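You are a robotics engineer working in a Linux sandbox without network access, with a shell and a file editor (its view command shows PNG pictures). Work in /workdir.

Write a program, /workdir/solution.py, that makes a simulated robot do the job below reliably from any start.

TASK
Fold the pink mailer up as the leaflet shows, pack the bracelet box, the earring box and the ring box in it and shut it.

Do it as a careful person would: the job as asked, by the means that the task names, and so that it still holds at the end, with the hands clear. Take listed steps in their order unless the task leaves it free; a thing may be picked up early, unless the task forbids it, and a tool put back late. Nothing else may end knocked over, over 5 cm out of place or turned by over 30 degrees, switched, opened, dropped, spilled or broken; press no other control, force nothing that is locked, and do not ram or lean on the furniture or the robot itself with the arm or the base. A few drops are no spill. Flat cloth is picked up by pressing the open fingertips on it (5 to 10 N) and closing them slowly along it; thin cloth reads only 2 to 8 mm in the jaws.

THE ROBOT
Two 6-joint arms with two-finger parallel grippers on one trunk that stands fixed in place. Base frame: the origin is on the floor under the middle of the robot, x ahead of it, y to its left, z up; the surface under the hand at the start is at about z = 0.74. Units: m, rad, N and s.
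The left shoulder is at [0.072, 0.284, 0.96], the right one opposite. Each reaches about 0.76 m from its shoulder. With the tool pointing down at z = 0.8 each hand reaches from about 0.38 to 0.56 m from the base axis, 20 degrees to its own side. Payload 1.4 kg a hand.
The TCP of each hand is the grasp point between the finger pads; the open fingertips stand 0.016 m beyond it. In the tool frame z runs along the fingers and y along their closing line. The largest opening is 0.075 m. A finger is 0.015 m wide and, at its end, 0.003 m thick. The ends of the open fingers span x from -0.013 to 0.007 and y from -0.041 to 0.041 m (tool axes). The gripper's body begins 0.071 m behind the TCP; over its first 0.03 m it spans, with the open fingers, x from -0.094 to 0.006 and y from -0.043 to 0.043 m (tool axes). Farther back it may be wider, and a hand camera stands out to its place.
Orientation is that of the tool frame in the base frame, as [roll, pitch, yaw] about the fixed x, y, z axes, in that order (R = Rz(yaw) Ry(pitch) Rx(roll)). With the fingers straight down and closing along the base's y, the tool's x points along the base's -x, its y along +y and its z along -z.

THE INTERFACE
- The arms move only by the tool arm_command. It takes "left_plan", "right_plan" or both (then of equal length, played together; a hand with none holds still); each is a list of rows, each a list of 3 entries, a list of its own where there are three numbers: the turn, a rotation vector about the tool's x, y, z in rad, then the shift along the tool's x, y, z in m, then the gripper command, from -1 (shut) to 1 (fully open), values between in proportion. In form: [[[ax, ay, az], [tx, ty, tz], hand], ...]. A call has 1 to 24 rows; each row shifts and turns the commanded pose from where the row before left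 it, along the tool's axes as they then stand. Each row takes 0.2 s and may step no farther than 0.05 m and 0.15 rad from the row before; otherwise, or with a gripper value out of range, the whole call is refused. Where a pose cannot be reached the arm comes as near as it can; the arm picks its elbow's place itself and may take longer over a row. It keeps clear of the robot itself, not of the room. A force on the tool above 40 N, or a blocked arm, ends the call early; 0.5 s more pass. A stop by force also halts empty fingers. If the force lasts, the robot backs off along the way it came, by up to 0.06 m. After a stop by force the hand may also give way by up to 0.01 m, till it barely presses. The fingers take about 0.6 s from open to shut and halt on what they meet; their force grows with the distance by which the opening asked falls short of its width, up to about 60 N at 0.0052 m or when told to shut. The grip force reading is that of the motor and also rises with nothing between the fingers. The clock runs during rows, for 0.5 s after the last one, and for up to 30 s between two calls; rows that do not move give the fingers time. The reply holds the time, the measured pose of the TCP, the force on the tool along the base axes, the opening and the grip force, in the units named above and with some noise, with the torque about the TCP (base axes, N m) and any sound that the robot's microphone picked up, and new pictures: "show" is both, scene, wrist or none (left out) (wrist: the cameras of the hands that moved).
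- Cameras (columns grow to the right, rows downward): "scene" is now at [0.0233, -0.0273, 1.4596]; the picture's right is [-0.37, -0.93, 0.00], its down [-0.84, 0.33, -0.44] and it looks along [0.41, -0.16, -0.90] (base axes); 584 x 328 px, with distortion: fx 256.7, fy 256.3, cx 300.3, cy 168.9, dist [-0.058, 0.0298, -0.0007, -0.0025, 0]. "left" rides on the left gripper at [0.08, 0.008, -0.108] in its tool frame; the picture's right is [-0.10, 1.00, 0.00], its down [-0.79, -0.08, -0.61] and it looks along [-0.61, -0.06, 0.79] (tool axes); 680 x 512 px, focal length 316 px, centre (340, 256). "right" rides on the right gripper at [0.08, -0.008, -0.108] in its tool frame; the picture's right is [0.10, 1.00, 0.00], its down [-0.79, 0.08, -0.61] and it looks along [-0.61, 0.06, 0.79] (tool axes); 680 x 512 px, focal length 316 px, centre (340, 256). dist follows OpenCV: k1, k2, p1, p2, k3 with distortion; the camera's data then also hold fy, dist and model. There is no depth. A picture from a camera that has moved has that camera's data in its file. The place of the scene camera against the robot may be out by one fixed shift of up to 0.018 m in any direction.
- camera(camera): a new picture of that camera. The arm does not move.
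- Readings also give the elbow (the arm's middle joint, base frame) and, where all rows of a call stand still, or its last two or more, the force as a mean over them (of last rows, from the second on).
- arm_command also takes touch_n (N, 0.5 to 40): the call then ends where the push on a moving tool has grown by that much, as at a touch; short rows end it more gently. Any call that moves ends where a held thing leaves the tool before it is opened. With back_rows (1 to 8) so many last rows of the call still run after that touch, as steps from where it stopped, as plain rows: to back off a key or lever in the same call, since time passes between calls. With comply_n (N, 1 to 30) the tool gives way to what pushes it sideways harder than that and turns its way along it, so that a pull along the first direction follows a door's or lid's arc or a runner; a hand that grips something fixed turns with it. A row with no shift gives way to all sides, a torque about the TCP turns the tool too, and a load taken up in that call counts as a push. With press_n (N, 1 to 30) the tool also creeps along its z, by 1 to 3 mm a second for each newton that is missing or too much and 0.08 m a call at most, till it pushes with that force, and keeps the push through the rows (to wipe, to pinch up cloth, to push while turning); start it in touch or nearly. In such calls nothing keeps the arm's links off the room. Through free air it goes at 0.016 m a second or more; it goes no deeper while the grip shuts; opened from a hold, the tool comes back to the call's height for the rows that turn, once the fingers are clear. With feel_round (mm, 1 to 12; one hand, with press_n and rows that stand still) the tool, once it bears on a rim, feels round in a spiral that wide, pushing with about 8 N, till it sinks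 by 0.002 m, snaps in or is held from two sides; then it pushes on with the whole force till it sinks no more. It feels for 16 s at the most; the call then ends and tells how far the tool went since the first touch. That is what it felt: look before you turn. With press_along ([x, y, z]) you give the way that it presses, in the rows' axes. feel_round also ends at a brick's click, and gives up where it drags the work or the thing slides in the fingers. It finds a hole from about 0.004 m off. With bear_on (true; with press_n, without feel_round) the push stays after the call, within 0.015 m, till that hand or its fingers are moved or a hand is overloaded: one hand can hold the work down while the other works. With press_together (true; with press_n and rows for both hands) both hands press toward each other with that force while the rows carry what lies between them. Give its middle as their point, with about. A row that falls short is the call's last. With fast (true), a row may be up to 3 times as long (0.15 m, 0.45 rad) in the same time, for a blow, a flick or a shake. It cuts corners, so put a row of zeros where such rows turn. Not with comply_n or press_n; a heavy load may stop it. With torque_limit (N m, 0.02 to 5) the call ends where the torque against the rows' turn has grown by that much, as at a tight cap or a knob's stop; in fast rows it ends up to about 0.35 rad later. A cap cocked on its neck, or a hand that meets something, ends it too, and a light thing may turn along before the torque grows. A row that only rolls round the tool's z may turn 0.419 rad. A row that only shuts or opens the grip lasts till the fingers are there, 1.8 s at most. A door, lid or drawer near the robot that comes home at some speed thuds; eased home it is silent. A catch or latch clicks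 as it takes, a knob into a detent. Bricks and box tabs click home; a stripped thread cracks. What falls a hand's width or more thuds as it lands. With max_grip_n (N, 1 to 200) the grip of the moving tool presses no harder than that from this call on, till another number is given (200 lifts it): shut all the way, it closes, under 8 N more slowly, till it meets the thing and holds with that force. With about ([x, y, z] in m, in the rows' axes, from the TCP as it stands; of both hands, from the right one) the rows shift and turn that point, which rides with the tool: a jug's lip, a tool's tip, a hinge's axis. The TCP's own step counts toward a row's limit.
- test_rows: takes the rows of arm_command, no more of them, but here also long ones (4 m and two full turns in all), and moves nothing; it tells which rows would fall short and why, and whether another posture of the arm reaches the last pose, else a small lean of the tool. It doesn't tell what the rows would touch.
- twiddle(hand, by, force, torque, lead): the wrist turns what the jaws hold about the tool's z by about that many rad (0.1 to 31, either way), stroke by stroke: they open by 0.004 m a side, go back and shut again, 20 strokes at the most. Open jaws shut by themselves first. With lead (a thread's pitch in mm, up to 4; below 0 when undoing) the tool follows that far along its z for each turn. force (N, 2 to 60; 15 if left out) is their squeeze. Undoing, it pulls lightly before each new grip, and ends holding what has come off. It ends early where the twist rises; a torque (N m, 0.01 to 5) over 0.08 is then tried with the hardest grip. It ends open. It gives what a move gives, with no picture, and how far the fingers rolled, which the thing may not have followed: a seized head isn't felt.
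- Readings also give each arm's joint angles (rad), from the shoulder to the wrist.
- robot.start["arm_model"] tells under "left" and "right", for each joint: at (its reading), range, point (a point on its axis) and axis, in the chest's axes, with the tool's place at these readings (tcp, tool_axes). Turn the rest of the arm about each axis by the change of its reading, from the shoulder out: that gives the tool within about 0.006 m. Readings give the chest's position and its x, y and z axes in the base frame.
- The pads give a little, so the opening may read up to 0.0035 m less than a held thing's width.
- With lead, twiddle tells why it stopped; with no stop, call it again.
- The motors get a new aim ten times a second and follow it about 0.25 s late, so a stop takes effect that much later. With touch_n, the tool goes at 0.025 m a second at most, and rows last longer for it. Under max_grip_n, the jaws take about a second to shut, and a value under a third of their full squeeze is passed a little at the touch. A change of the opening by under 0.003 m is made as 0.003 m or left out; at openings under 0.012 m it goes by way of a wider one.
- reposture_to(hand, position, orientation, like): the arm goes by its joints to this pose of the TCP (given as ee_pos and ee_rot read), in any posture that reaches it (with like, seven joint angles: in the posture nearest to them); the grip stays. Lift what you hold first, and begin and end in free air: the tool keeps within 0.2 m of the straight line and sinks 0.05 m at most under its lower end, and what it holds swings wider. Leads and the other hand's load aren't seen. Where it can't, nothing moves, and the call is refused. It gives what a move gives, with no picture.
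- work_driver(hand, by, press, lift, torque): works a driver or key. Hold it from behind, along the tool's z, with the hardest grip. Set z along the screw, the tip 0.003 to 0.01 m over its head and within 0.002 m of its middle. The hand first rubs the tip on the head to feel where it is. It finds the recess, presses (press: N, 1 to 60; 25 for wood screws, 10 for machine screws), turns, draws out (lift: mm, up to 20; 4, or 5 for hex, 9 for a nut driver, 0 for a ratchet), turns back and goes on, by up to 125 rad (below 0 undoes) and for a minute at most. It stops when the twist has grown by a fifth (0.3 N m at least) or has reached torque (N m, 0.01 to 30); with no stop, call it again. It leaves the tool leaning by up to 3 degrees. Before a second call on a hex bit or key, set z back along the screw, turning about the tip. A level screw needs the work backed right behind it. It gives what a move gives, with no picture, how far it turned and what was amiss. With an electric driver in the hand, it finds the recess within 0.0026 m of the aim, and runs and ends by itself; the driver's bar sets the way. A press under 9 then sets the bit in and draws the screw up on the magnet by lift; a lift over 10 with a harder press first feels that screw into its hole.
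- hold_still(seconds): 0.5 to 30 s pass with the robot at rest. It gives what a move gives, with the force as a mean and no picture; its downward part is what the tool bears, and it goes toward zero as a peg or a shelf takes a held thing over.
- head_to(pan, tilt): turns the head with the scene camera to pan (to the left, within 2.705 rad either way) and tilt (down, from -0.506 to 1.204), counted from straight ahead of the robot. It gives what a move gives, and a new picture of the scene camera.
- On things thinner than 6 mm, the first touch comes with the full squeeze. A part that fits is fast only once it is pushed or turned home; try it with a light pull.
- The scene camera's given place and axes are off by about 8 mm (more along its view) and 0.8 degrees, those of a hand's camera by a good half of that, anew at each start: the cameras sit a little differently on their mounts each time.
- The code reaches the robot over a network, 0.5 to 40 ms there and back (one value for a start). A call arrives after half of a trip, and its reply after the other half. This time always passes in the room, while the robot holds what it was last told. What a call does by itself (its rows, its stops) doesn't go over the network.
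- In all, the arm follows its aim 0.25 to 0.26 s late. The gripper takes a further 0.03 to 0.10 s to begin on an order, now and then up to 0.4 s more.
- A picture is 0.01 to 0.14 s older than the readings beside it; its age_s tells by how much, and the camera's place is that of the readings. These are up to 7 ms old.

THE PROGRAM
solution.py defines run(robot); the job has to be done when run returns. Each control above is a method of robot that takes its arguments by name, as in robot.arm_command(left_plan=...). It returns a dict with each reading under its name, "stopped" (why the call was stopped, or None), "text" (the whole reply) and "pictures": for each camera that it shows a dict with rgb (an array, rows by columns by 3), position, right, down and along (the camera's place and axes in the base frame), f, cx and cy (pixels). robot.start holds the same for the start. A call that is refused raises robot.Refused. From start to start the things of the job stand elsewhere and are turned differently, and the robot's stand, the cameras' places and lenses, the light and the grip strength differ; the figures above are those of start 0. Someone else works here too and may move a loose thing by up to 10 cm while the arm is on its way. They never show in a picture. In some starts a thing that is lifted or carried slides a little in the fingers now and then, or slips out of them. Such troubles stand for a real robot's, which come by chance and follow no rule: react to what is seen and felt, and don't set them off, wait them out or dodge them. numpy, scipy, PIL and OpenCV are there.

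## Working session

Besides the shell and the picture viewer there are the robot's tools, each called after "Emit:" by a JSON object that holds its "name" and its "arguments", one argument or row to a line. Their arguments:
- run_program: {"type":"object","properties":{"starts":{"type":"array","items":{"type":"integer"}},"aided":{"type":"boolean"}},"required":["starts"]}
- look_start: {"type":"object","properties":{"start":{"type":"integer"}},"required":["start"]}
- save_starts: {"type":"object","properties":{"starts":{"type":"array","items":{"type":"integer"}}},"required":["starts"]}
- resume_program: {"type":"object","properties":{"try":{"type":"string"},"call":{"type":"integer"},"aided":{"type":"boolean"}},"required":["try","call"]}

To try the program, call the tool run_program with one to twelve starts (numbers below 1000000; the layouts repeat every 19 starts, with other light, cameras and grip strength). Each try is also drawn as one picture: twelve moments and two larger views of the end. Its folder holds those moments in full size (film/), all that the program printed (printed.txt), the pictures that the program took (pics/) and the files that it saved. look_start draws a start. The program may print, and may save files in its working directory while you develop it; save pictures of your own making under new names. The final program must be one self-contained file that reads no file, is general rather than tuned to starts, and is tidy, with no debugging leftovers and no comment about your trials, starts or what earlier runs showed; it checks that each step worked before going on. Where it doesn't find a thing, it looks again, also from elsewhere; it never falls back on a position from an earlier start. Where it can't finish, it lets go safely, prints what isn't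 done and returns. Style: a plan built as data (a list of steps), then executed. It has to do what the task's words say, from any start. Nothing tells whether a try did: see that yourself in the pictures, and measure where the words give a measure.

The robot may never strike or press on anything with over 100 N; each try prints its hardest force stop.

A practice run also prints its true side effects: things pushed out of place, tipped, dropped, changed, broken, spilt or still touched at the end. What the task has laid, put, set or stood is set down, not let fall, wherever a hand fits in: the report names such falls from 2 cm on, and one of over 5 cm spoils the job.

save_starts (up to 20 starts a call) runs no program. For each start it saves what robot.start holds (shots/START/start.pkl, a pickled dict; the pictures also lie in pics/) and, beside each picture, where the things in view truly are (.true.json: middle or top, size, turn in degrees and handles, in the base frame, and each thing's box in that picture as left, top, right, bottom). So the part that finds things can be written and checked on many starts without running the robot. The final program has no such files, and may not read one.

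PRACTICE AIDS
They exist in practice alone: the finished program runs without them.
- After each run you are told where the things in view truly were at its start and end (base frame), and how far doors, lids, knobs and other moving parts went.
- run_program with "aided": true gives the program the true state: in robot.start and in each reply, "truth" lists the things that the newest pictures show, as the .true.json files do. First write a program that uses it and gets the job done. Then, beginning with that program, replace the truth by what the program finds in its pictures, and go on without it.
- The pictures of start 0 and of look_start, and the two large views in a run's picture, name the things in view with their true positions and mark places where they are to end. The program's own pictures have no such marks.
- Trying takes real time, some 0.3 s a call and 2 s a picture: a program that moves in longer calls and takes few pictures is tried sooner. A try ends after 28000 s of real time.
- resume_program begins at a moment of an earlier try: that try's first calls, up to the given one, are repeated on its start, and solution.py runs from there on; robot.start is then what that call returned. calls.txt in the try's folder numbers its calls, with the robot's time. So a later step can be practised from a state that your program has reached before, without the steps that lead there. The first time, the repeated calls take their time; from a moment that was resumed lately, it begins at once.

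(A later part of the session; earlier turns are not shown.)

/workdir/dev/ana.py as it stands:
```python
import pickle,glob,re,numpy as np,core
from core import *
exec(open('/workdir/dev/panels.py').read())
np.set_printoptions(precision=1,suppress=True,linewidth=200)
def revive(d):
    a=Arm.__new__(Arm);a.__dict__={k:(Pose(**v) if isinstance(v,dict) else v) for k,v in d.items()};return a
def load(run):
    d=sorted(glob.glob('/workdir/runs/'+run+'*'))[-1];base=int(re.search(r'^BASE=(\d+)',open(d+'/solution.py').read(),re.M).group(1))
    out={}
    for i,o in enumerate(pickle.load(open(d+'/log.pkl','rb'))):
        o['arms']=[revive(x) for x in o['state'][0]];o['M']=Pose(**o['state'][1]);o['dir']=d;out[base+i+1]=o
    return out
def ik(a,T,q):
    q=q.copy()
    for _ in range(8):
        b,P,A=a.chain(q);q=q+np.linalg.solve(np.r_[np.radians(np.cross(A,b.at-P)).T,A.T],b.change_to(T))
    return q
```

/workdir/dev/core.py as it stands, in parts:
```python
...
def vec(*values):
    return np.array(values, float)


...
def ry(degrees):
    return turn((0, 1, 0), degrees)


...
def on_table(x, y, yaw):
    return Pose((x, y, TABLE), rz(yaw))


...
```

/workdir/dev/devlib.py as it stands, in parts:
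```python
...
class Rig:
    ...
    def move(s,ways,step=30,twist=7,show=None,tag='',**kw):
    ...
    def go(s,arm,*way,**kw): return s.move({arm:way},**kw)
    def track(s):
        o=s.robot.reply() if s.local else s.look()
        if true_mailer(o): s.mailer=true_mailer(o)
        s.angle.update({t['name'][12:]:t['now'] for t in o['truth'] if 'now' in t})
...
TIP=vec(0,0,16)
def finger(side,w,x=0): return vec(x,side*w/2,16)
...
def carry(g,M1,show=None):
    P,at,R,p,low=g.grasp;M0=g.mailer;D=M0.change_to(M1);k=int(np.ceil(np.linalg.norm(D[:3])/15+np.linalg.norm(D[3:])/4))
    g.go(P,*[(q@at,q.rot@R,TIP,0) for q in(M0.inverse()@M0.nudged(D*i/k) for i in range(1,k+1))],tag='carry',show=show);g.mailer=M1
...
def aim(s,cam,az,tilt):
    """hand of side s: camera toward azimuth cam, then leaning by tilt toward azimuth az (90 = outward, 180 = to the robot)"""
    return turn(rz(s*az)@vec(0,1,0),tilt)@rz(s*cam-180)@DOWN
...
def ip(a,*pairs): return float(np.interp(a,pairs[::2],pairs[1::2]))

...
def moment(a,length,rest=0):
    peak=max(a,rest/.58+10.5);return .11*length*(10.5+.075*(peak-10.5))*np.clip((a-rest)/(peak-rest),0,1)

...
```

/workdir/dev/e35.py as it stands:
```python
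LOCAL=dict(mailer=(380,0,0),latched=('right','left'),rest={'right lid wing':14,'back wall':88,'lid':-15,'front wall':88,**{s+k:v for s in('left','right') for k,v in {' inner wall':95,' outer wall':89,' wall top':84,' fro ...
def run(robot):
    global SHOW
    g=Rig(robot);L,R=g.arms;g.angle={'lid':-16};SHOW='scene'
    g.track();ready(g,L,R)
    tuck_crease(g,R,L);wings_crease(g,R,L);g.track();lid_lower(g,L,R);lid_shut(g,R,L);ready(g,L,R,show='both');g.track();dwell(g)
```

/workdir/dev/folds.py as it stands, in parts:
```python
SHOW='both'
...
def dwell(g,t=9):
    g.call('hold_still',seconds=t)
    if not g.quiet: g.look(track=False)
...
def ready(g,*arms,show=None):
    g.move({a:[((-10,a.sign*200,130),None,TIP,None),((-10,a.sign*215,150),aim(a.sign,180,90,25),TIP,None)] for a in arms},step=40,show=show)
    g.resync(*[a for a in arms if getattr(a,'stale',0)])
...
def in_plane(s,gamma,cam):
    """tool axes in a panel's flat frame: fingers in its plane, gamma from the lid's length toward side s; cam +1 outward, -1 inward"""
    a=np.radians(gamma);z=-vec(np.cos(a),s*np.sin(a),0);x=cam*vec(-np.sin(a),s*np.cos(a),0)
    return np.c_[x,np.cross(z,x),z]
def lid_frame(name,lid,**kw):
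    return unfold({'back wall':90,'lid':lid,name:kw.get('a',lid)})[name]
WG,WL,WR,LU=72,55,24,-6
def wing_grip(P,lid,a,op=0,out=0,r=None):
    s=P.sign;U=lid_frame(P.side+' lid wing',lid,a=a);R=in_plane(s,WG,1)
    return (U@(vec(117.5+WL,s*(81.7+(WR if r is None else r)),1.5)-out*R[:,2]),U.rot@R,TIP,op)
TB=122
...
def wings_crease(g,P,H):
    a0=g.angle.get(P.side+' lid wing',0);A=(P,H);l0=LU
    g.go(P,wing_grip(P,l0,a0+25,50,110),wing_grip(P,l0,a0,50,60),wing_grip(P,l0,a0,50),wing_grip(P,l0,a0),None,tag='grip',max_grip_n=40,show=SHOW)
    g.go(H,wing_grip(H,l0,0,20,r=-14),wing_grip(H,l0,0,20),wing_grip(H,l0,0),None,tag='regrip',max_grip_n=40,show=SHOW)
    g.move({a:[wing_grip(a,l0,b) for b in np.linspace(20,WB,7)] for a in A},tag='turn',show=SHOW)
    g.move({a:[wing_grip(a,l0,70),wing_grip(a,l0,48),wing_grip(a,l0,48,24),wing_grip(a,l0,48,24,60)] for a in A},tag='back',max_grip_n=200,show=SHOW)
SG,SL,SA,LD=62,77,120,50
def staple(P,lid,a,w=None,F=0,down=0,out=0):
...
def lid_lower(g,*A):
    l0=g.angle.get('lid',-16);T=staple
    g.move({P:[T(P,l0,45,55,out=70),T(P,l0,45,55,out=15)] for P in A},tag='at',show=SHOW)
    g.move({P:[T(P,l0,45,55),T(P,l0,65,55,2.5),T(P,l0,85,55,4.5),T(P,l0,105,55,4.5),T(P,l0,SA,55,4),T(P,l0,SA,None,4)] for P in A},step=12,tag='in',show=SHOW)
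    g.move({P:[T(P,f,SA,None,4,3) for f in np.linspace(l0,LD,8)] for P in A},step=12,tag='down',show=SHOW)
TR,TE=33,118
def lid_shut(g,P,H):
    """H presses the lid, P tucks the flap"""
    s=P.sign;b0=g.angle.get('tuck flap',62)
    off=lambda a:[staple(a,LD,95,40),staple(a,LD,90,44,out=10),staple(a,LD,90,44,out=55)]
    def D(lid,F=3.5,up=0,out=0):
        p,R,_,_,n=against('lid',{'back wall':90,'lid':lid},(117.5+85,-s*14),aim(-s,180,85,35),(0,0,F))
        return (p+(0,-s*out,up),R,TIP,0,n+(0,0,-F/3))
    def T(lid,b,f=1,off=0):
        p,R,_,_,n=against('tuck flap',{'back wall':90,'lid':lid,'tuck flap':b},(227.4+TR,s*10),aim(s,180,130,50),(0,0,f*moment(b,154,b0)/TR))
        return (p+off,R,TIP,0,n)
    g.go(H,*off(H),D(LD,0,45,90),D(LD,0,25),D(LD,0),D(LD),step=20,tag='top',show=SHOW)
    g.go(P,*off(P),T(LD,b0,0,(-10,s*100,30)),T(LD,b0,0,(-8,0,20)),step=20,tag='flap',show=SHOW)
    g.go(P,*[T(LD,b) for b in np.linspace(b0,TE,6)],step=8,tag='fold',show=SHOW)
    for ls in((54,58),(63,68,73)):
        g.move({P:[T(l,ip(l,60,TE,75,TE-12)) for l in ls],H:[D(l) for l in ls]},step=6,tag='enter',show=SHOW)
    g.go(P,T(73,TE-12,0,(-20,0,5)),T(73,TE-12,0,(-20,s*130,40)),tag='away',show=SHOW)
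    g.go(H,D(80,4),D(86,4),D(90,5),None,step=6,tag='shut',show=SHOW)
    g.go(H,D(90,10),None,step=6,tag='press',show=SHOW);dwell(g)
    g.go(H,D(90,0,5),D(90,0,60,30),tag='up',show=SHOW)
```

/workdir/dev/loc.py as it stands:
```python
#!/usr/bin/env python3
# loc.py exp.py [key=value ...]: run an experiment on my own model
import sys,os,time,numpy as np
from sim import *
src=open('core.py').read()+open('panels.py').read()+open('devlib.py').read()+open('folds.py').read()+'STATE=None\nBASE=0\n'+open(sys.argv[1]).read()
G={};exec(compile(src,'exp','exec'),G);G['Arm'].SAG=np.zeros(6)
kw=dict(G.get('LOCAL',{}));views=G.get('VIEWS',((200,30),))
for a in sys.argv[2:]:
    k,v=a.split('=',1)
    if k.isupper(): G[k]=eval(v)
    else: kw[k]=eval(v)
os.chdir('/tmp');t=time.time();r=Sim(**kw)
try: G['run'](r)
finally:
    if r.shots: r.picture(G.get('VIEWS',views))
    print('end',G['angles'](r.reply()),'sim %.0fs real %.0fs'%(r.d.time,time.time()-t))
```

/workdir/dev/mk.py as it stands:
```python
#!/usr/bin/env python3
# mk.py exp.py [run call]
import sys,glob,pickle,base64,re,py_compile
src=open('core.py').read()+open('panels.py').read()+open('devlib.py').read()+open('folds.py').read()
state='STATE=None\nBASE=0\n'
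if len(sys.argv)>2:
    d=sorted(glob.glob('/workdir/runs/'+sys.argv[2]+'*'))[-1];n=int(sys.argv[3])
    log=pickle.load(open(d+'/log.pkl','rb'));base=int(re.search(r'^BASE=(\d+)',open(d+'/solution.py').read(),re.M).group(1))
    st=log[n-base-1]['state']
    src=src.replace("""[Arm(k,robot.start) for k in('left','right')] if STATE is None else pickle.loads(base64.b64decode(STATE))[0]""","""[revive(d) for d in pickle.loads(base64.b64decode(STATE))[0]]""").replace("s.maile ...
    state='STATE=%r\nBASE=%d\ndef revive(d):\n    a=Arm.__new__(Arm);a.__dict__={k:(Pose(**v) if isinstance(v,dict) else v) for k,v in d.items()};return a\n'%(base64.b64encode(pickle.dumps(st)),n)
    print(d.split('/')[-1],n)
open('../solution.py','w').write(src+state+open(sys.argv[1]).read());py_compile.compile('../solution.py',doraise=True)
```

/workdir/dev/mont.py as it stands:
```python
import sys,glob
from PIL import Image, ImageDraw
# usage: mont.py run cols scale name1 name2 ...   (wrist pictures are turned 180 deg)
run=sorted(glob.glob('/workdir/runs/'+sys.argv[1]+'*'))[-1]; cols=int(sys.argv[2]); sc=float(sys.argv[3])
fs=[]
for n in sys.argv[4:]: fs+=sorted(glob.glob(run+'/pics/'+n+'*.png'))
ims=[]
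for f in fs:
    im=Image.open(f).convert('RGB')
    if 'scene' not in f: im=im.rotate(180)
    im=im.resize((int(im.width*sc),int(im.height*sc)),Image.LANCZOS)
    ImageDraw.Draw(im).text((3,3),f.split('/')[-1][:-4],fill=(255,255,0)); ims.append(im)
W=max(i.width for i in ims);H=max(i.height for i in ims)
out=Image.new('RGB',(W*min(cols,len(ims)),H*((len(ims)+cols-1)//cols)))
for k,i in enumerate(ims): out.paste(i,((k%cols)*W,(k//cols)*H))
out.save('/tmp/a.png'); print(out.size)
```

```bash
cd /workdir/dev; python3 - <<'E'
s=open('folds.py').read()
i=s.index('TB=122');j=s.index('WB=88')
s=s[:i]+'''TB,TW=125,9
def tuck_crease(g,P,H):
    s=P.sign;l0=g.angle.get('lid',-16);a0=g.angle.get(H.side+' lid wing',0)
    def T(b,w=0,f=1,off=0):
        U=lid_frame('lid',LU);lean=ip(b,0,12,100,0);R=ry(-lean)@U.rot@in_plane(s,ip(b,0,45,100,30),1);side=int(np.sign((U.rot.T@R)[2,1]));W=lid_frame('tuck flap',LU,a=b)
        r=ip(b,0,40,TB,35);p=W@(227.4+r,s*5,-1-3*np.sin(np.radians(np.clip(b,0,180)))-3*(b<30))
        return (p+off,R,finger(side,w),w,W.rot[:,2]*f*moment(b,154)/r)
    g.move({P:[T(0,0,0,(35,s*130,30)),T(0,0,0,(35,s*20,0))],H:[wing_grip(H,l0,a0,50,70),wing_grip(H,l0,0,50,r=-14)]},tag='at',show=SHOW)
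    g.go(H,wing_grip(H,l0,0,r=-14),None,wing_grip(H,LU,0,r=-14),tag='grip',max_grip_n=200,show=SHOW)
    g.go(P,*[T(b,ip(b,20,0,80,58)) for b in np.linspace(-12,TB,12)],step=10,tag='fold',show=SHOW)
    p,R,*_=T(TB);mid=lambda w,up=0:(lid_frame('lid',LU)@(227.4-24+up,s*5,w/2),R,TIP,w)
    g.go(P,mid(40),mid(20),mid(TW),None,step=4,tag='staple',show=SHOW);dwell(g)
    g.go(P,mid(50),mid(50,50),(mid(50,50)[0]+(0,s*130,0),R,TIP,50),tag='back',show=SHOW)
'''+s[j:]
s=s.replace("(117.5+85,-s*14),aim(-s,180,85,35)","(117.5+HL,-s*8),aim(-s,180,85,35)").replace("def D(lid,F=3.5,","def D(lid,F=5,").replace("TR,TE=33,118","TR,TE,HL=33,118,60").replace("(227.4+TR,s*10),aim(s,180,130,50)","(227.4+TR,s*2),aim(s,180,120,45)")
s=s.replace("""    g.go(P,*[T(LD,b) for b in np.linspace(b0,TE,6)],step=8,tag='fold',show=SHOW)
    for ls in((54,58),(63,68,73)):""","""    g.move({P:[T(LD+5*k,b0-15+(TE-b0+15)*k) for k in np.linspace(0,1,6)],H:[D(LD+5*k) for k in np.linspace(0,1,6)]},step=8,tag='fold',show=SHOW)
    for ls in((58,),(63,68,73)):""").replace("T(LD,b0,0,(-10,s*100,30)),T(LD,b0,0,(-8,0,20))","T(LD,b0,0,(-25,s*100,30)),T(LD,b0,0,(-22,0,12))").replace("D(80,4),D(86,4),D(90,5)","D(80),D(86),D(90,7)").replace("D(90,10)","D(90,13)").replace("b0=g.angle.get('tuck flap',62)","b0=g.angle.get('tuck flap',95)")
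open('folds.py','w').write(s)
E
./loc.py e35.py 2>&1| ./f3 | sed -E 's/bw~[lr]wt:. ?//g; s/L[mp].~l(id|lw):[0-9]* ?//g' | tail -32
```

```text
1 l(-8,216,150) e(2,1,0) F(2,0,1) w75 r(-8,-216,150) e(2,-1,0) F(2,0,1) w75 Rw=14 lid=-15 M380,0,740 -0 t0 
2 at r(111,-24,211) e(-2,1,0) F(-5,-1,-1) l(70,66,115) e(-1,-1,0) F(5,1,-1) w50 Rw=14 lid=-12 M380,0,740 0 t0 
3 grip l(64,68,117) e(1,1,0) F(5,2,-1) w3 Rw=14 lid=-4 M379,2,741 0 t1 
4 fold r(42,-8,160) e(7,-3,1) F(-4,-1,9) w58 Rw=14 lid=2 tuck=128 M372,0,740 -0 t0 Rp0~tf:9 Rp1~tf:4 
5 staple r(63,-5,158) e(0,0,10) F(-7,-4,6) w10 Rw=14 lid=2 tuck=157 M372,1,740 -0 t0 Rm0~lid:8 Rm1~lid:8 Rp0~tf:18
7 look Rw=14 lid=3 tuck=157 M372,2,740 -0 t0
8 back r(49,-136,200) e(1,-1,0) F(6,0,1) w50 Rw=14 lid=2 tuck=96 M372,1,741 0 t0 Rm0~lid:7 Rm1~lid:4 Rp0~tf:13
9 grip r(57,-104,120) e(0,1,2) F(-1,0,2) w3 Rw=14 tuck=96 M372,1,741 -0 t0 Rm0~rlw:9 Rm1~rlw:11 Rp0~rlw:12 Rp1~rlw:9
10 regrip l(63,106,117) e(0,1,0) F(-4,-2,1) w3 Rw=14 tuck=96 M373,1,741 0 t0 Rm0~rlw:13 Rm1~rlw:11 Rp0~rlw:18 Rp1~rlw:8
11 turn r(39,-82,121) e(1,1,2) F(-2,-3,3) w3 l(38,84,119) e(-1,1,-1) F(-2,4,2) w3 Lw=87 Rw=88 tuck=96 M375,1,741 0 t0 Rm0~rlw:9 Rm1~rlw:12 Rp0~rlw:13 Rp1~rlw:11
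12 back r(5,-135,142) e(0,1,0) F(4,3,-4) w24 l(5,135,142) e(0,-1,0) F(4,-3,-4) w24 Lw=46 Rw=46 tuck=96 M375,0,740 0 t0 Rm0~rlw:14 Rm1~rlw:17 Rp0~rlw:18 Rp1~rlw:17
14 at l(35,124,139) e(0,-1,0) F(4,1,-1) w55 r(35,-124,139) e(0,1,0) F(4,-1,-1) w55 Lw=46 Rw=46 tuck=96 M375,0,740 0 t0 
15 in l(31,72,142) e(2,0,2) F(5,6,-1) w27 r(31,-71,142) e(2,0,2) F(5,-5,-1) w27 Lw=120 Rw=120 tuck=95 M374,0,740 0 t0 Rm0~rlw:4 Rp0~lid:3 Rp1~lid:3
16 down l(-22,71,91) e(-1,0,2) F(0,6,7) w27 r(-22,-71,91) e(-1,0,2) F(0,-6,7) w27 Lw=120 Rw=120 lid=51 tuck=95 M374,0,740 0 t0 Rm0~rlw:5 Rp0~lid:5 
17 top l(12,9,104) e(-3,1,-1) F(2,0,5) Lw=88 Rw=118 lid=51 tuck=95 M376,2,740 -1 t0 Rm0~rlw:5 Rp0~lid:5 liw~llw:1 
18 flap r(-74,-3,121) e(-1,-1,0) F(-3,-3,2) Lw=88 Rw=88 lid=54 tuck=95 M374,6,740 -1 t0 Rm0~rlw:4 liw~llw:2 riw~rlw:1
19 fold r(-53,0,95) e(-8,2,1) F(-11,-4,8) l(8,14,94) e(-3,6,-8) F(6,-1,2) Lw=88 Rw=88 lid=63 tuck=92 M379,8,740 1 t0 Rm0~tf:5 Rm1~tf:11 fw~tf:2 liw~llw:2 riw~rlw:2
20 enter r(-52,1,94) e(-6,3,6) F(-9,-7,13) l(9,14,94) e(0,6,-5) F(7,0,4) Lw=88 Rw=88 lid=65 tuck=91 M379,8,740 1 t0 Rm0~tf:13 Rm1~tf:6 fw~tf:5 liw~llw:1 riw~rlw:1
21 enter r(-60,9,73) e(-5,11,12) F(-6,-4,12) l(10,15,81) e(9,7,-3) F(3,2,6) Lw=88 Rw=88 lid=83 tuck=60 M380,10,740 1 t0 Rm0~tf:25 Rm1~tf:2 fw~tf:12 liw~llw:2 riw~rlw:2
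22 away r(-75,-132,102) e(1,0,0) F(4,2,-3) Lw=88 Rw=88 lid=77 tuck=69 M380,10,740 1 t0 Rm0~tf:10 fw~tf:4 liw~llw:2 riw~rlw:1
23 shut l(-1,13,71) e(2,5,5) F(0,5,16) Lw=88 Rw=88 lid=84 tuck=73 M379,9,740 1 t0 fw~lwt:1 fw~rwt:1 fw~tf:4 liw~llw:1 riw~rlw:1
24 press l(-1,13,69) e(2,5,3) F(0,4,23) Lw=88 Rw=88 lid=85 tuck=68 M379,9,740 1 t0 fw~lwt:2 fw~rwt:2 fw~tf:6 liw~llw:1 riw~rlw:1
26 look Lw=88 Rw=88 lid=86 tuck=62 M378,8,740 1 t0
27 up l(-3,38,125) e(0,0,-1) F(0,-1,-1) Lw=88 Rw=88 lid=74 tuck=77 M378,9,740 1 t0 bw~liw:1 bw~riw:1 fw~lwt:4 fw~rwt:4 fw~tf:9 liw~llw:2 riw~rlw:2
28 l(-10,215,149) e(0,0,-1) F(1,1,-2) r(-10,-215,151) e(0,0,1) F(-4,0,0) Lw=88 Rw=88 lid=70 tuck=77 M378,9,740 1 t0 liw~llw:1 riw~rlw:1
30 look Lw=88 Rw=88 lid=69 tuck=78 M378,9,740 1 t0
end Lw=88 Rw=88 lid=69 tuck=78 M378,9,740 1 t0 sim 90s real 23s
```

```bash
cd /workdir/dev; sed -i "s/(227.4+TR,s\*2),aim(s,180,120,45)/(227.4+TR,s*2),aim(s,100,135,40)/; s/T(LD+5\*k,b0-15/T(LD+2+2*k,b0-15/; s/H:\[D(LD+5\*k) for/H:[D(LD+2*k) for/; s/def D(lid,F=5,/def D(lid,F=4,/; s/SG,SL,SA,LD=62,77,120,50/SG,SL,SA,LD=62,77,120,48/; s/H:\[D(l) for l in ls\]/H:[D(l-2) for l in ls]/" folds.py; ./loc.py e35.py 2>&1| ./f3 | sed -E 's/bw~[lr]wt:. ?//g; s/[lr]iw~[lr]lw:. ?//g' | tail -14
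```

```text
16 down l(-21,71,94) e(-1,0,2) F(0,6,7) w27 r(-21,-71,94) e(-1,0,2) F(0,-6,7) w27 Lw=120 Rw=120 lid=49 tuck=95 M374,0,740 0 t0 Lm0~lid:4 Lp0~llw:5 Rm0~rlw:5 Rp0~lid:4 
17 top l(14,9,106) e(-3,1,-1) F(1,0,4) Lw=88 Rw=118 lid=48 tuck=95 M375,2,740 -1 t0 Lp0~llw:6 Lp0~lid:3 Rm0~rlw:5 Rp0~lid:5 
19 flap r(-71,-3,124) e(0,-1,0) F(-1,-4,1) Lw=88 Rw=88 lid=50 tuck=95 M374,5,740 -1 t0 Lp0~lid:4 Rm0~rlw:3 
20 fold r(-41,-2,99) e(-1,0,1) F(-7,-3,4) l(10,11,102) e(-5,3,-4) F(5,0,3) Lw=88 Rw=88 lid=53 tuck=121 M374,5,740 -1 t0 Lcam~Rbody!:5 Lcam~Rp2!:2 Lp0~lid:4 Rm0~tf:5 
21 enter r(-43,-2,90) e(0,0,2) F(-4,-2,4) l(7,11,97) e(-3,3,-4) F(6,-1,3) Lw=88 Rw=88 lid=58 tuck=122 M375,5,740 -1 t0 Lcam~Rbody!:6 Lp0~lid:4 Rm0~tf:6 
22 enter r(-51,-1,64) e(2,1,2) F(-2,-1,4) l(1,11,83) e(0,3,-3) F(4,0,3) Lw=88 Rw=88 lid=72 tuck=113 M375,6,740 -1 t0 Lcam~Rbody!:6 Lp0~lid:4 Rm0~tf:5 
23 away r(-73,-131,102) e(0,1,0) F(3,4,-2) Lw=88 Rw=88 lid=72 tuck=99 M375,6,740 -1 t0 Lp0~lid:5 Rm0~tf:2 Rp0~fw:1 fw~tf:0 
24 shut l(-2,11,63) e(1,3,-3) F(0,0,8) Lw=88 Rw=88 lid=92 tuck=96 M375,6,740 -1 t0 Lp0~lid:8 base~tf:1 fw~tf:1 
25 press l(-2,11,63) e(1,3,-3) F(0,0,16) Lw=88 Rw=88 lid=92 tuck=96 M375,6,740 -1 t0 Lp0~lid:18 base~tf:3 
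27 look Lw=88 Rw=88 lid=92 tuck=96 M376,7,740 -0 t0
28 up l(-3,38,125) e(0,0,-1) F(0,-1,-1) Lw=88 Rw=88 lid=80 tuck=96 M376,7,740 -0 t0 Lp0~lid:18 base~tf:4 
29 l(-10,216,149) e(0,1,-1) F(1,1,-2) r(-10,-215,150) e(0,0,0) F(-4,1,0) Lw=88 Rw=88 lid=79 tuck=96 M376,7,740 -0 t0 fw~tf:1 
31 look Lw=88 Rw=88 lid=78 tuck=96 M376,7,740 -0 t0
end Lw=88 Rw=88 lid=78 tuck=96 M376,7,740 -0 t0 sim 94s real 20s
```

```bash
cd /workdir/dev; sed -i "s/(117.5+HL,-s\*8),aim(-s,180,85,35)/(117.5+HL,-s*8),aim(-s,150,85,35)/" folds.py; cat >> folds.py <<'E'
def drag(g,P,M1):
    s=P.sign;Q=aim(s,180,180,28);at=vec(-12,s*90,38);up=-Q[:,2]
    g.go(P,(at+70*up,Q,TIP,40),(at,Q,TIP,40),(at,Q,TIP,0),None,max_grip_n=25,tag='grip');g.grasp=P,at,Q,0,0;carry(g,M1)
    g.go(P,(at,Q,TIP,40),(at+70*up,Q,TIP,40),max_grip_n=200,tag='off')
E
cat > e35.py <<'E'
LOCAL=dict(mailer=(425,-18,10),latched=('right','left'),rest={'right lid wing':14,'back wall':88,'lid':-15,'front wall':88,**{s+k:v for s in('left','right') for k,v in {' inner wall':95,' outer wall':89,' wall top':84,' front ear':90,' back ear':90}.items()}});VIEWS=((180,5),(270,5))
def run(robot):
    global SHOW
    g=Rig(robot);L,R=g.arms;g.angle={'lid':-16};SHOW='scene'
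    g.track();ready(g,L,R);drag(g,R,on_table(380,0,0));ready(g,R);g.track()
    tuck_crease(g,R,L);wings_crease(g,R,L);g.track();lid_lower(g,L,R);lid_shut(g,R,L);ready(g,L,R,show='both');g.track();dwell(g)
E
./loc.py e35.py 2>&1| ./f3 | sed -E 's/bw~[lr]wt:. ?//g; s/[lr]iw~[lr]lw:. ?//g' | grep -E "miss|!|KEEP|end|grip r|carry|off"; ./mk.py e35.py 061 297
```

```text
2 grip r(-14,-90,38) e(-2,0,0) F(-3,-1,1) w9 Rw=14 lid=-13 M425,-18,740 10 t0 Rm0~row:9 Rm1~row:10 Rp0~riw:9 Rp1~riw:9 
3 carry r(-68,-62,38) e(1,-1,0) F(4,1,-2) w9 Rw=14 lid=-12 M383,-0,740 -0 t0 Rm0~row:10 Rm1~row:10 Rp0~riw:9 Rp1~riw:10 
4 off r(-45,-90,99) e(0,0,-1) F(1,0,-2) w40 Rw=14 lid=-12 M383,-0,740 -0 t0 
13 grip r(57,-104,119) e(0,1,2) F(-1,0,2) w3 Rw=14 tuck=96 M376,1,740 -0 t0 Lm0~lid:5 Lm1~llw:4 Lm1~lid:5 Lm2~llw:4 Lp0~lid:5 Lp1~llw:4 Lp1~lid:5 Lp2~llw:3 Rm0~rlw:9 Rm1~rlw:11 Rp0~rlw:7 Rp1~rlw:12 
25 fold r(-41,-2,99) e(-1,0,1) F(-7,-3,3) l(10,11,102) e(-5,3,-3) F(5,-1,3) Lw=88 Rw=88 lid=53 tuck=121 M378,5,740 -1 t0 Lbody~Rm2!:1 Lp0~lid:4 Rm0~tf:5 
26 enter r(-43,-2,90) e(0,0,2) F(-5,-2,4) l(7,11,97) e(-3,3,-4) F(6,-1,3) Lw=88 Rw=88 lid=59 tuck=122 M378,5,740 -0 t0 Lbody~Rm2!:2 Lp0~lid:4 Rm0~tf:6 
27 enter r(-51,-1,64) e(1,1,2) F(-2,-1,4) l(1,11,84) e(-1,3,-3) F(5,-1,3) Lw=88 Rw=88 lid=73 tuck=113 M379,6,740 -0 t0 Lbody~Rbody!:4 Lbody~Rm2!:1 Lp0~lid:4 Rm0~tf:5 
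end Lw=88 Rw=88 lid=78 tuck=96 M376,8,740 0 t0 sim 104s real 22s
061_start13 297
```

Emit:
{"name": "resume_program", "arguments": {
  "try": "061_start13",
  "call": 297,
  "aided": true
}}

```text
start 13: the program ran to its end; ended at 713 s after 43 calls; force stops 0; side effects: none; picture: runs/062_start13/film.png
truly, at the start (base frame, m): pink mailer middle [0.421, 0.005, 0.741], turned -97.0 degrees; bracelet box middle [0.419, -0.299, 0.749], turned 132.0 degrees; pink mailer inside top [0.425, 0.005, 0.743], turned -97.0 degrees; earring box middle [0.318, -0.262, 0.749], turned -94.0 degrees; ring box middle [0.395, 0.36, 0.75], turned -80.0 degrees; pink mailer left front ear middle [0.35, 0.129, 0.741], turned to -0.0 degrees (shut 90.0, open 0.0); pink mailer right wall top middle [0.403, -0.152, 0.741], turned to 0.0 degrees (shut 90.0, open 0.0); pink mailer right inner wall middle [0.399, -0.185, 0.741], turned to 0.0 degrees (shut 90.0, open 0.0); pink mailer right outer wall middle [0.407, -0.118, 0.741], turned to -0.0 degrees (shut 90.0, open 0.0); pink mailer right front ear middle [0.323, -0.099, 0.741], turned to -0.0 degrees (shut 90.0, open 0.0); pink mailer front wall middle [0.335, 0.015, 0.741], turned to 0.0 degrees (shut 90.0, open 0.0); pink mailer left outer wall middle [0.436, 0.128, 0.741], turned to -0.0 degrees (shut 90.0, open 0.0); pink mailer left wall top middle [0.44, 0.162, 0.741], turned to 0.0 degrees (shut 90.0, open 0.0); pink mailer right back ear middle [0.493, -0.119, 0.741], turned to 0.0 degrees (shut 90.0, open 0.0); pink mailer left inner wall middle [0.444, 0.195, 0.741], turned to 0.0 degrees (shut 90.0, open 0.0); pink mailer left back ear middle [0.52, 0.109, 0.741], turned to 0.0 degrees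 (shut 90.0, open 0.0)
truly, at the end (base frame, m): pink mailer middle [0.242, -0.008, 0.741], turned -75.0 degrees; bracelet box middle [0.419, -0.299, 0.749], turned 132.0 degrees; pink mailer inside top [0.246, -0.007, 0.743], turned -75.0 degrees; earring box middle [0.318, -0.271, 0.749], turned -106.0 degrees; ring box middle [0.395, 0.36, 0.75], turned -80.0 degrees; pink mailer right lid wing middle [0.322, -0.089, 0.86], turned to 41.6 degrees (shut 90.0, open 0.0); pink mailer left lid wing middle [0.269, 0.102, 0.86], turned to 42.4 degrees (shut 90.0, open 0.0); pink mailer right wall top middle [0.266, -0.095, 0.803], turned to 81.6 degrees (shut 90.0, open 0.0); pink mailer right outer wall middle [0.267, -0.098, 0.772], turned to 89.6 degrees (shut 90.0, open 0.0); pink mailer right inner wall middle [0.265, -0.091, 0.774], turned to 97.7 degrees (shut 90.0, open 0.0); pink mailer lid middle [0.309, 0.01, 0.856], turned to -16.0 degrees (shut 90.0, open 0.0); pink mailer tuck flap middle [0.297, 0.007, 0.911], turned to 99.5 degrees (shut 90.0, open 0.0); pink mailer left back ear middle [0.248, 0.087, 0.77], turned to 89.5 degrees (shut 90.0, open 0.0); pink mailer left wall top middle [0.218, 0.079, 0.803], turned to 80.0 degrees (shut 90.0, open 0.0); pink mailer left inner wall middle [0.219, 0.075, 0.774], turned to 99.2 degrees (shut 90.0, open 0.0); pink mailer back wall middle [0.296, 0.007, 0.772], turned to 91.1 degrees (shut 90.0, open 0.0)
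truly, parts that move: pink mailer left front ear turns from 90 (shut) to 0 (open) degrees: -0 at the start, -0 to 90 on the way, 89.5 at the end; pink mailer right wall top turns from 90 (shut) to 0 (open) degrees: 0 at the start, 0 to 83.2 on the way, 81.6 at the end; pink mailer right inner wall turns from 90 (shut) to 0 (open) degrees: 0 at the start, 0 to 97.7 on the way, 97.7 at the end; pink mailer right outer wall turns from 90 (shut) to 0 (open) degrees: -0 at the start, -0 to 89.7 on the way, 89.6 at the end; pink mailer right front ear turns from 90 (shut) to 0 (open) degrees: -0 at the start, -0 to 89.5 on the way, 89.5 at the end; pink mailer front wall turns from 90 (shut) to 0 (open) degrees: 0 at the start, 0 to 89.5 on the way, 89.5 at the end; pink mailer left outer wall turns from 90 (shut) to 0 (open) degrees: -0 at the start, -0 to 90.4 on the way, 89.6 at the end; pink mailer left wall top turns from 90 (shut) to 0 (open) degrees: 0 at the start, 0 to 84.3 on the way, 80 at the end
=90 Rfe=90 Ri=98 Ro=90 Rt=82 Rw=42 M381,0,741 0 t0
319 at l(43,126,140) e(1,1,-1) F(6,2,-2) w55 r(42,-126,140) e(0,-1,-1) F(6,-2,-3) w55 Lbe=90 Lo=90 Lt=80 Lw=43 Rbe=90 Ri=98 Ro=90 Rt=82 Rw=42 lid=-13 tuck=99 M381,0,741 0 t0  
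320 in l(35,67,143) e(-2,-5,1) F(6,2,-1) w27 r(34,-67,143) e(-3,5,0) F(5,-1,-2) w27 Lbe=90 Lt=80 Lw=43 Rbe=90 Ri=98 Ro=90 Rt=82 Rw=42 b=91 lid=-13 tuck=99 M331,11,741 5 t0  
321 down l(-24,69,90) e(-4,-3,-2) F(1,1,5) w27 r(-25,-69,89) e(-5,2,-4) F(0,-1,3) w27 Lbe=90 Li=99 Lt=80 Lw=42 Rbe=90 Rfe=90 Ri=98 Ro=90 Rt=82 Rw=42 b=91 lid=-13 tuck=99 M279,14,741 11 t0  
323 top l(4,14,101) e(-12,6,-7) F(-3,2,2) w0 Lbe=90 Lt=80 Lw=42 Rbe=90 Rfe=90 Ri=98 Ro=90 Rt=82 Rw=42 b=91 lid=-13 tuck=99 M277,13,741 12 t0  
325 flap r(-71,-3,122) e(-3,-1,0) F(-2,-5,0) w0 Lt=80 Lw=42 Rbe=90 Rfe=90 Ri=98 Ro=90 Rt=82 Rw=42 b=91 f=90 lid=-14 tuck=99 M276,14,741 11 t0  
326 fold r(-41,-8,97) e(-1,-6,-1) F(-6,-2,3) w0 l(12,14,97) e(-2,6,-9) F(5,1,1) w0 Lt=80 Lw=42 Rbe=90 Rfe=90 Ri=98 Ro=90 Rt=82 Rw=42 b=91 f=90 lid=-16 tuck=109 M278,6,750 15 t8  
327 enter r(-42,-8,87) e(1,-6,-1) F(-2,-2,4) w0 l(12,13,94) e(2,5,-7) F(10,1,4) w0 Lt=80 Lw=42 Rbe=90 Rfe=90 Ri=98 Ro=90 Rt=82 Rw=42 b=91 f=90 lid=-24 tuck=120 M277,6,745 15 t3  
328 enter r(-49,-3,63) e(3,-1,2) F(0,1,2) w0 l(-2,11,86) e(-4,3,-2) F(8,2,12) w0 Lt=80 Lw=42 Rbe=90 Rfe=90 Ri=98 Ro=90 Rt=82 Rw=42 b=91 f=90 lid=-21 tuck=137 M281,6,741 18 t0  
329 away r(-72,-131,102) e(2,1,0) F(3,2,-1) w0 Lbe=90 Li=99 Lt=80 Lw=42 Rbe=90 Rfe=90 Ri=98 Ro=90 Rt=82 Rw=42 b=91 lid=-20 tuck=106 M281,6,741 18 t0  
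330 shut l(-10,22,52) e(-6,14,-15) F(-4,2,0) w0 Lbe=90 Li=99 Lt=80 Lw=42 Rbe=90 Rfe=90 Ri=98 Ro=90 Rt=82 Rw=42 b=91 lid=-16 tuck=100 M242,-8,741 15 t0  
331 press l(-16,35,39) e(-13,27,-28) F(0,0,0) w0 Lbe=90 Li=99 Lt=80 Lw=42 Rbe=90 Rfe=90 Ri=98 Ro=90 Rt=82 Rw=42 b=91 lid=-16 tuck=100 M242,-8,741 15 t0  
333 look Lbe=90 Li=99 Lt=80 Lw=42 Rbe=90 Rfe=90 Ri=98 Ro=90 Rt=82 Rw=42 b=91 lid=-16 tuck=100 M242,-8,741 15 t0
334 up l(-3,38,125) e(1,0,-2) F(6,-3,0) w0 Lbe=90 Lt=80 Lw=42 Rbe=90 Rfe=90 Ri=98 Ro=90 Rt=82 Rw=42 b=91 f=90 lid=-16 tuck=100 M242,-8,741 15 t0  
335  l(-10,214,150) e(0,-1,0) F(3,0,-1) w0 r(-10,-216,150) e(0,-1,0) F(-6,0,-1) w0 Lbe=90 Li=99 Lt=80 Lw=42 Ri=98 Ro=90 Rt=82 Rw=42 b=91 lid=-16 tuck=100 M242,-8,741 15 t0  
338 look Lbe=90 Li=99 Lt=80 Lw=42 Ri=98 Ro=90 Rt=82 Rw=42 b=91 lid=-16 tuck=100 M242,-8,741 15 t0
340 look Lbe=90 Li=99 Lt=80 Lw=42 Ri=98 Ro=90 Rt=82 Rw=42 b=91 lid=-16 tuck=100 M242,-8,741 15 t0
```

```bash
cd /workdir/dev; cat ../runs/062*/printed.txt | ./f3
```

```text
298 look Rw=14 M425,-18,741 10 t0
299 l(-10,215,147) e(0,0,-3) F(0,-1,-2) w50 r(-9,-215,151) e(1,0,1) F(-8,3,-1) 
300 grip r(-11,-89,38) e(1,1,0) F(-2,0,0) w9 
301 carry r(-67,-60,39) e(3,1,1) F(5,2,0) w9 
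302 off r(-45,-91,99) e(-1,-1,-1) F(1,0,-3) w40 
303 r(-9,-215,151) e(1,0,1) F(-5,1,-1) w40 
304 look Rw=14 M382,-1,741 0 t0
305 at r(112,-24,212) e(-1,1,1) F(-7,-3,-1) l(73,67,114) e(1,-1,-1) F(3,1,0) w50 Rw=14 lid=-17 M382,-1,741 0 t0 
306 grip l(61,68,118) e(-1,0,1) F(6,1,-2) w2 Rw=14 lid=-8 M381,1,742 0 t1 
307 fold r(43,-8,155) e(8,-3,-4) F(-7,-1,4) w58 Lw=2 Rw=14 lid=-8 tuck=139 M374,0,742 -1 t0 
308 staple r(59,-6,149) e(-4,-1,0) F(0,1,0) w9 Rw=14 lid=-8 tuck=165 M379,0,742 0 t0 stopped in row 11 (right hand): the held thing left the tool; the commanded pose is now the measured one 
309 staple r(59,-5,148) e(-3,0,0) F(-9,-4,-3) w9 Rw=14 lid=-8 tuck=165 M379,-1,742 0 t0 
311 look Rw=14 lid=-8 tuck=165 M380,0,742 0 t0
312 back r(49,-137,200) e(1,-2,0) F(5,1,1) w50 Rw=14 lid=-7 tuck=99 M380,0,742 0 t0 
313 grip r(56,-104,119) e(-1,1,1) F(-3,1,1) w2 Rw=13 lid=-8 tuck=99 M380,0,742 0 t0 
314 regrip l(63,107,116) e(1,1,-1) F(3,2,0) w2 Rw=12 lid=-7 M382,0,742 -1 t0 
315 turn r(39,-81,122) e(1,2,3) F(-1,-4,-1) w2 l(39,83,121) e(1,0,1) F(-3,4,0) w2 Lw=88 Rw=86 lid=-7 tuck=99 M386,1,742 -1 t0 
316 back r(5,-135,142) e(1,0,0) F(4,0,-2) w24 l(6,136,142) e(2,0,1) F(4,-2,-2) w24 Lw=43 Rw=42 M381,0,741 0 t0 
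317 look Lw=43 Rw=42 M381,0,741 0 t0
319 at l(43,126,140) e(1,1,-1) F(6,2,-2) w55 r(42,-126,140) e(0,-1,-1) F(6,-2,-3) w55 Lw=43 Rw=42 lid=-13 tuck=99 M381,0,741 0 t0 
320 in l(35,67,143) e(-2,-5,1) F(6,2,-1) w27 r(34,-67,143) e(-3,5,0) F(5,-1,-2) w27 Lw=43 Rw=42 lid=-13 tuck=99 M331,11,741 5 t0 
321 down l(-24,69,90) e(-4,-3,-2) F(1,1,5) w27 r(-25,-69,89) e(-5,2,-4) F(0,-1,3) w27 Lw=42 Rw=42 lid=-13 tuck=99 M279,14,741 11 t0 
323 top l(4,14,101) e(-12,6,-7) F(-3,2,2) Lw=42 Rw=42 lid=-13 tuck=99 M277,13,741 12 t0 
325 flap r(-71,-3,122) e(-3,-1,0) F(-2,-5,0) Lw=42 Rw=42 lid=-14 tuck=99 M276,14,741 11 t0 
326 fold r(-41,-8,97) e(-1,-6,-1) F(-6,-2,3) l(12,14,97) e(-2,6,-9) F(5,1,1) Lw=42 Rw=42 lid=-16 tuck=109 M278,6,750 15 t8 
327 enter r(-42,-8,87) e(1,-6,-1) F(-2,-2,4) l(12,13,94) e(2,5,-7) F(10,1,4) Lw=42 Rw=42 lid=-24 tuck=120 M277,6,745 15 t3 
328 enter r(-49,-3,63) e(3,-1,2) F(0,1,2) l(-2,11,86) e(-4,3,-2) F(8,2,12) Lw=42 Rw=42 lid=-21 tuck=137 M281,6,741 18 t0 
329 away r(-72,-131,102) e(2,1,0) F(3,2,-1) Lw=42 Rw=42 lid=-20 tuck=106 M281,6,741 18 t0 
330 shut l(-10,22,52) e(-6,14,-15) F(-4,2,0) Lw=42 Rw=42 lid=-16 tuck=100 M242,-8,741 15 t0 
331 press l(-16,35,39) e(-13,27,-28) F(0,0,0) Lw=42 Rw=42 lid=-16 tuck=100 M242,-8,741 15 t0 
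333 look Lw=42 Rw=42 lid=-16 tuck=100 M242,-8,741 15 t0
334 up l(-3,38,125) e(1,0,-2) F(6,-3,0) Lw=42 Rw=42 lid=-16 tuck=100 M242,-8,741 15 t0 
335 l(-10,214,150) e(0,-1,0) F(3,0,-1) r(-10,-216,150) e(0,-1,0) F(-6,0,-1) Lw=42 Rw=42 lid=-16 tuck=100 M242,-8,741 15 t0 
338 look Lw=42 Rw=42 lid=-16 tuck=100 M242,-8,741 15 t0
340 look Lw=42 Rw=42 lid=-16 tuck=100 M242,-8,741 15 t0
```

```bash
cd /workdir/runs; for d in *; do echo $d $(stat -c %y $d/solution.py | cut -c12-19) $(stat -c %y $d/printed.txt | cut -c12-19) $(stat -c %y $d/film | cut -c12-19) $(wc -l < $d/calls.txt) $(tail -1 $d/calls.txt | cut -d' ' -f2) $(ls $d/pics | wc -l); done | head -30; cd ../dev; python3 mont.py 062 3 1.0 $(ls ../runs/062*/pics | grep scene.png | sed -n '15,17p' | sed 's/.png//')
```

```text
002_start13 22:34:46 22:35:08 22:35:15 9 15.1 22
003_start14 22:37:44 22:38:33 22:38:43 18 33.1 36
004_start13 22:41:41 22:42:22 22:42:48 19 16.6 34
005_start13 22:44:17 22:45:05 22:45:36 16 20.0 24
006_start13 22:46:32 22:47:55 22:48:20 24 39.4 30
007_start6 22:51:30 22:51:35 22:54:45 59 143.2 116
007_start7 22:51:30 22:51:37 22:54:52 59 144.0 116
007_start9 22:51:31 22:51:36 22:54:50 59 145.8 116
008_start13 23:00:03 23:00:20 23:00:26 4 11.5 12
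009_start13 23:01:19 23:02:26 23:02:49 26 57.0 32
010_start13 23:03:31 23:04:36 23:05:04 25 61.6 16
011_start13 23:05:57 23:06:29 23:07:01 26 63.5 18
012_start13 23:13:15 23:14:15 23:14:23 22 57.9 12
013_start13 23:20:47 23:23:35 23:23:50 55 143.6 40
014_start13 23:25:05 23:29:12 23:29:45 70 197.9 28
015_start13 23:30:39 23:31:08 23:31:15 38 59.7 8
016_start13 23:32:36 23:34:11 23:34:43 70 194.6 28
017_start13 23:37:29 23:39:12 23:39:25 39 116.4 30
018_start13 23:40:01 23:43:22 23:43:57 54 167.4 26
019_start13 23:49:17 23:50:11 23:50:45 70 162.2 30
020_start13 23:58:29 23:59:53 00:00:05 77 176.5 32
021_start13 00:23:10 00:26:09 00:26:24 41 109.5 50
022_start13 00:27:14 00:29:07 00:29:17 275 51.8 0
023_start13 00:31:18 00:32:40 00:33:20 29 81.2 4
024_start13 00:34:39 00:36:31 00:37:43 42 109.3 52
025_start13 00:38:43 00:40:05 00:40:47 43 99.0 56
026_start13 00:41:39 00:44:05 00:44:33 59 124.5 64
027_start13 00:45:25 00:46:20 00:46:56 56 114.0 18
028_start13 00:57:44 00:59:12 00:59:42 41 103.1 30
029_start13 01:13:25 01:16:16 01:16:33 68 150.7 28
(1752, 328)ls: cannot access '022_start13/pics': No such file or directory
```

```bash
cd /workdir/dev; ls ../runs/062*/pics | grep scene.png | tr '\n' ' '; python3 - <<'E'
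from ana import *
L=load('062')
for k in (316,317,319,320):
    o=L[k];print(k,[(t['name'][12:],t.get('now'),np.round(np.array(t['centre'])*1e3)) for t in o.get('truth',[]) if 'lid' in t['name'] or 'tuck' in t['name']])
E
```

```text
359_scene.png 360_scene.png 366_scene.png 367_scene.png 368_scene.png 369_scene.png 370_scene.png 371_scene.png 373_scene.png 374_scene.png 375_scene.png 376_scene.png 377_scene.png 378_scene.png 379_scene.png 381_scene.png 382_scene.png 383_scene.png 385_scene.png 387_scene.png 388_scene.png 389_scene.png 390_scene.png 391_scene.png 392_scene.png 393_scene.png 395_scene.png 396_scene.png 397_scene.png 400_scene.png 402_scene.png 316 [('left lid wing', 42.8, array([434.,  98., 860.])), ('right lid wing', 41.8, array([434., -99., 860.]))]
317 [('left lid wing', 42.8, array([434.,  98., 860.])), ('right lid wing', 41.8, array([434., -99., 860.]))]
319 [('right lid wing', 41.8, array([434., -99., 860.])), ('left lid wing', 42.8, array([434.,  98., 860.])), ('tuck flap', 99.3, array([433.,   0., 911.])), ('lid', -13.2, array([449.,   0., 856.]))]
320 [('right lid wing', 41.8, array([392., -83., 860.])), ('left lid wing', 42.7, array([375., 114., 860.])), ('lid', -13.0, array([398.,  17., 856.])), ('tuck flap', 99.1, array([383.,  16., 911.]))]
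```

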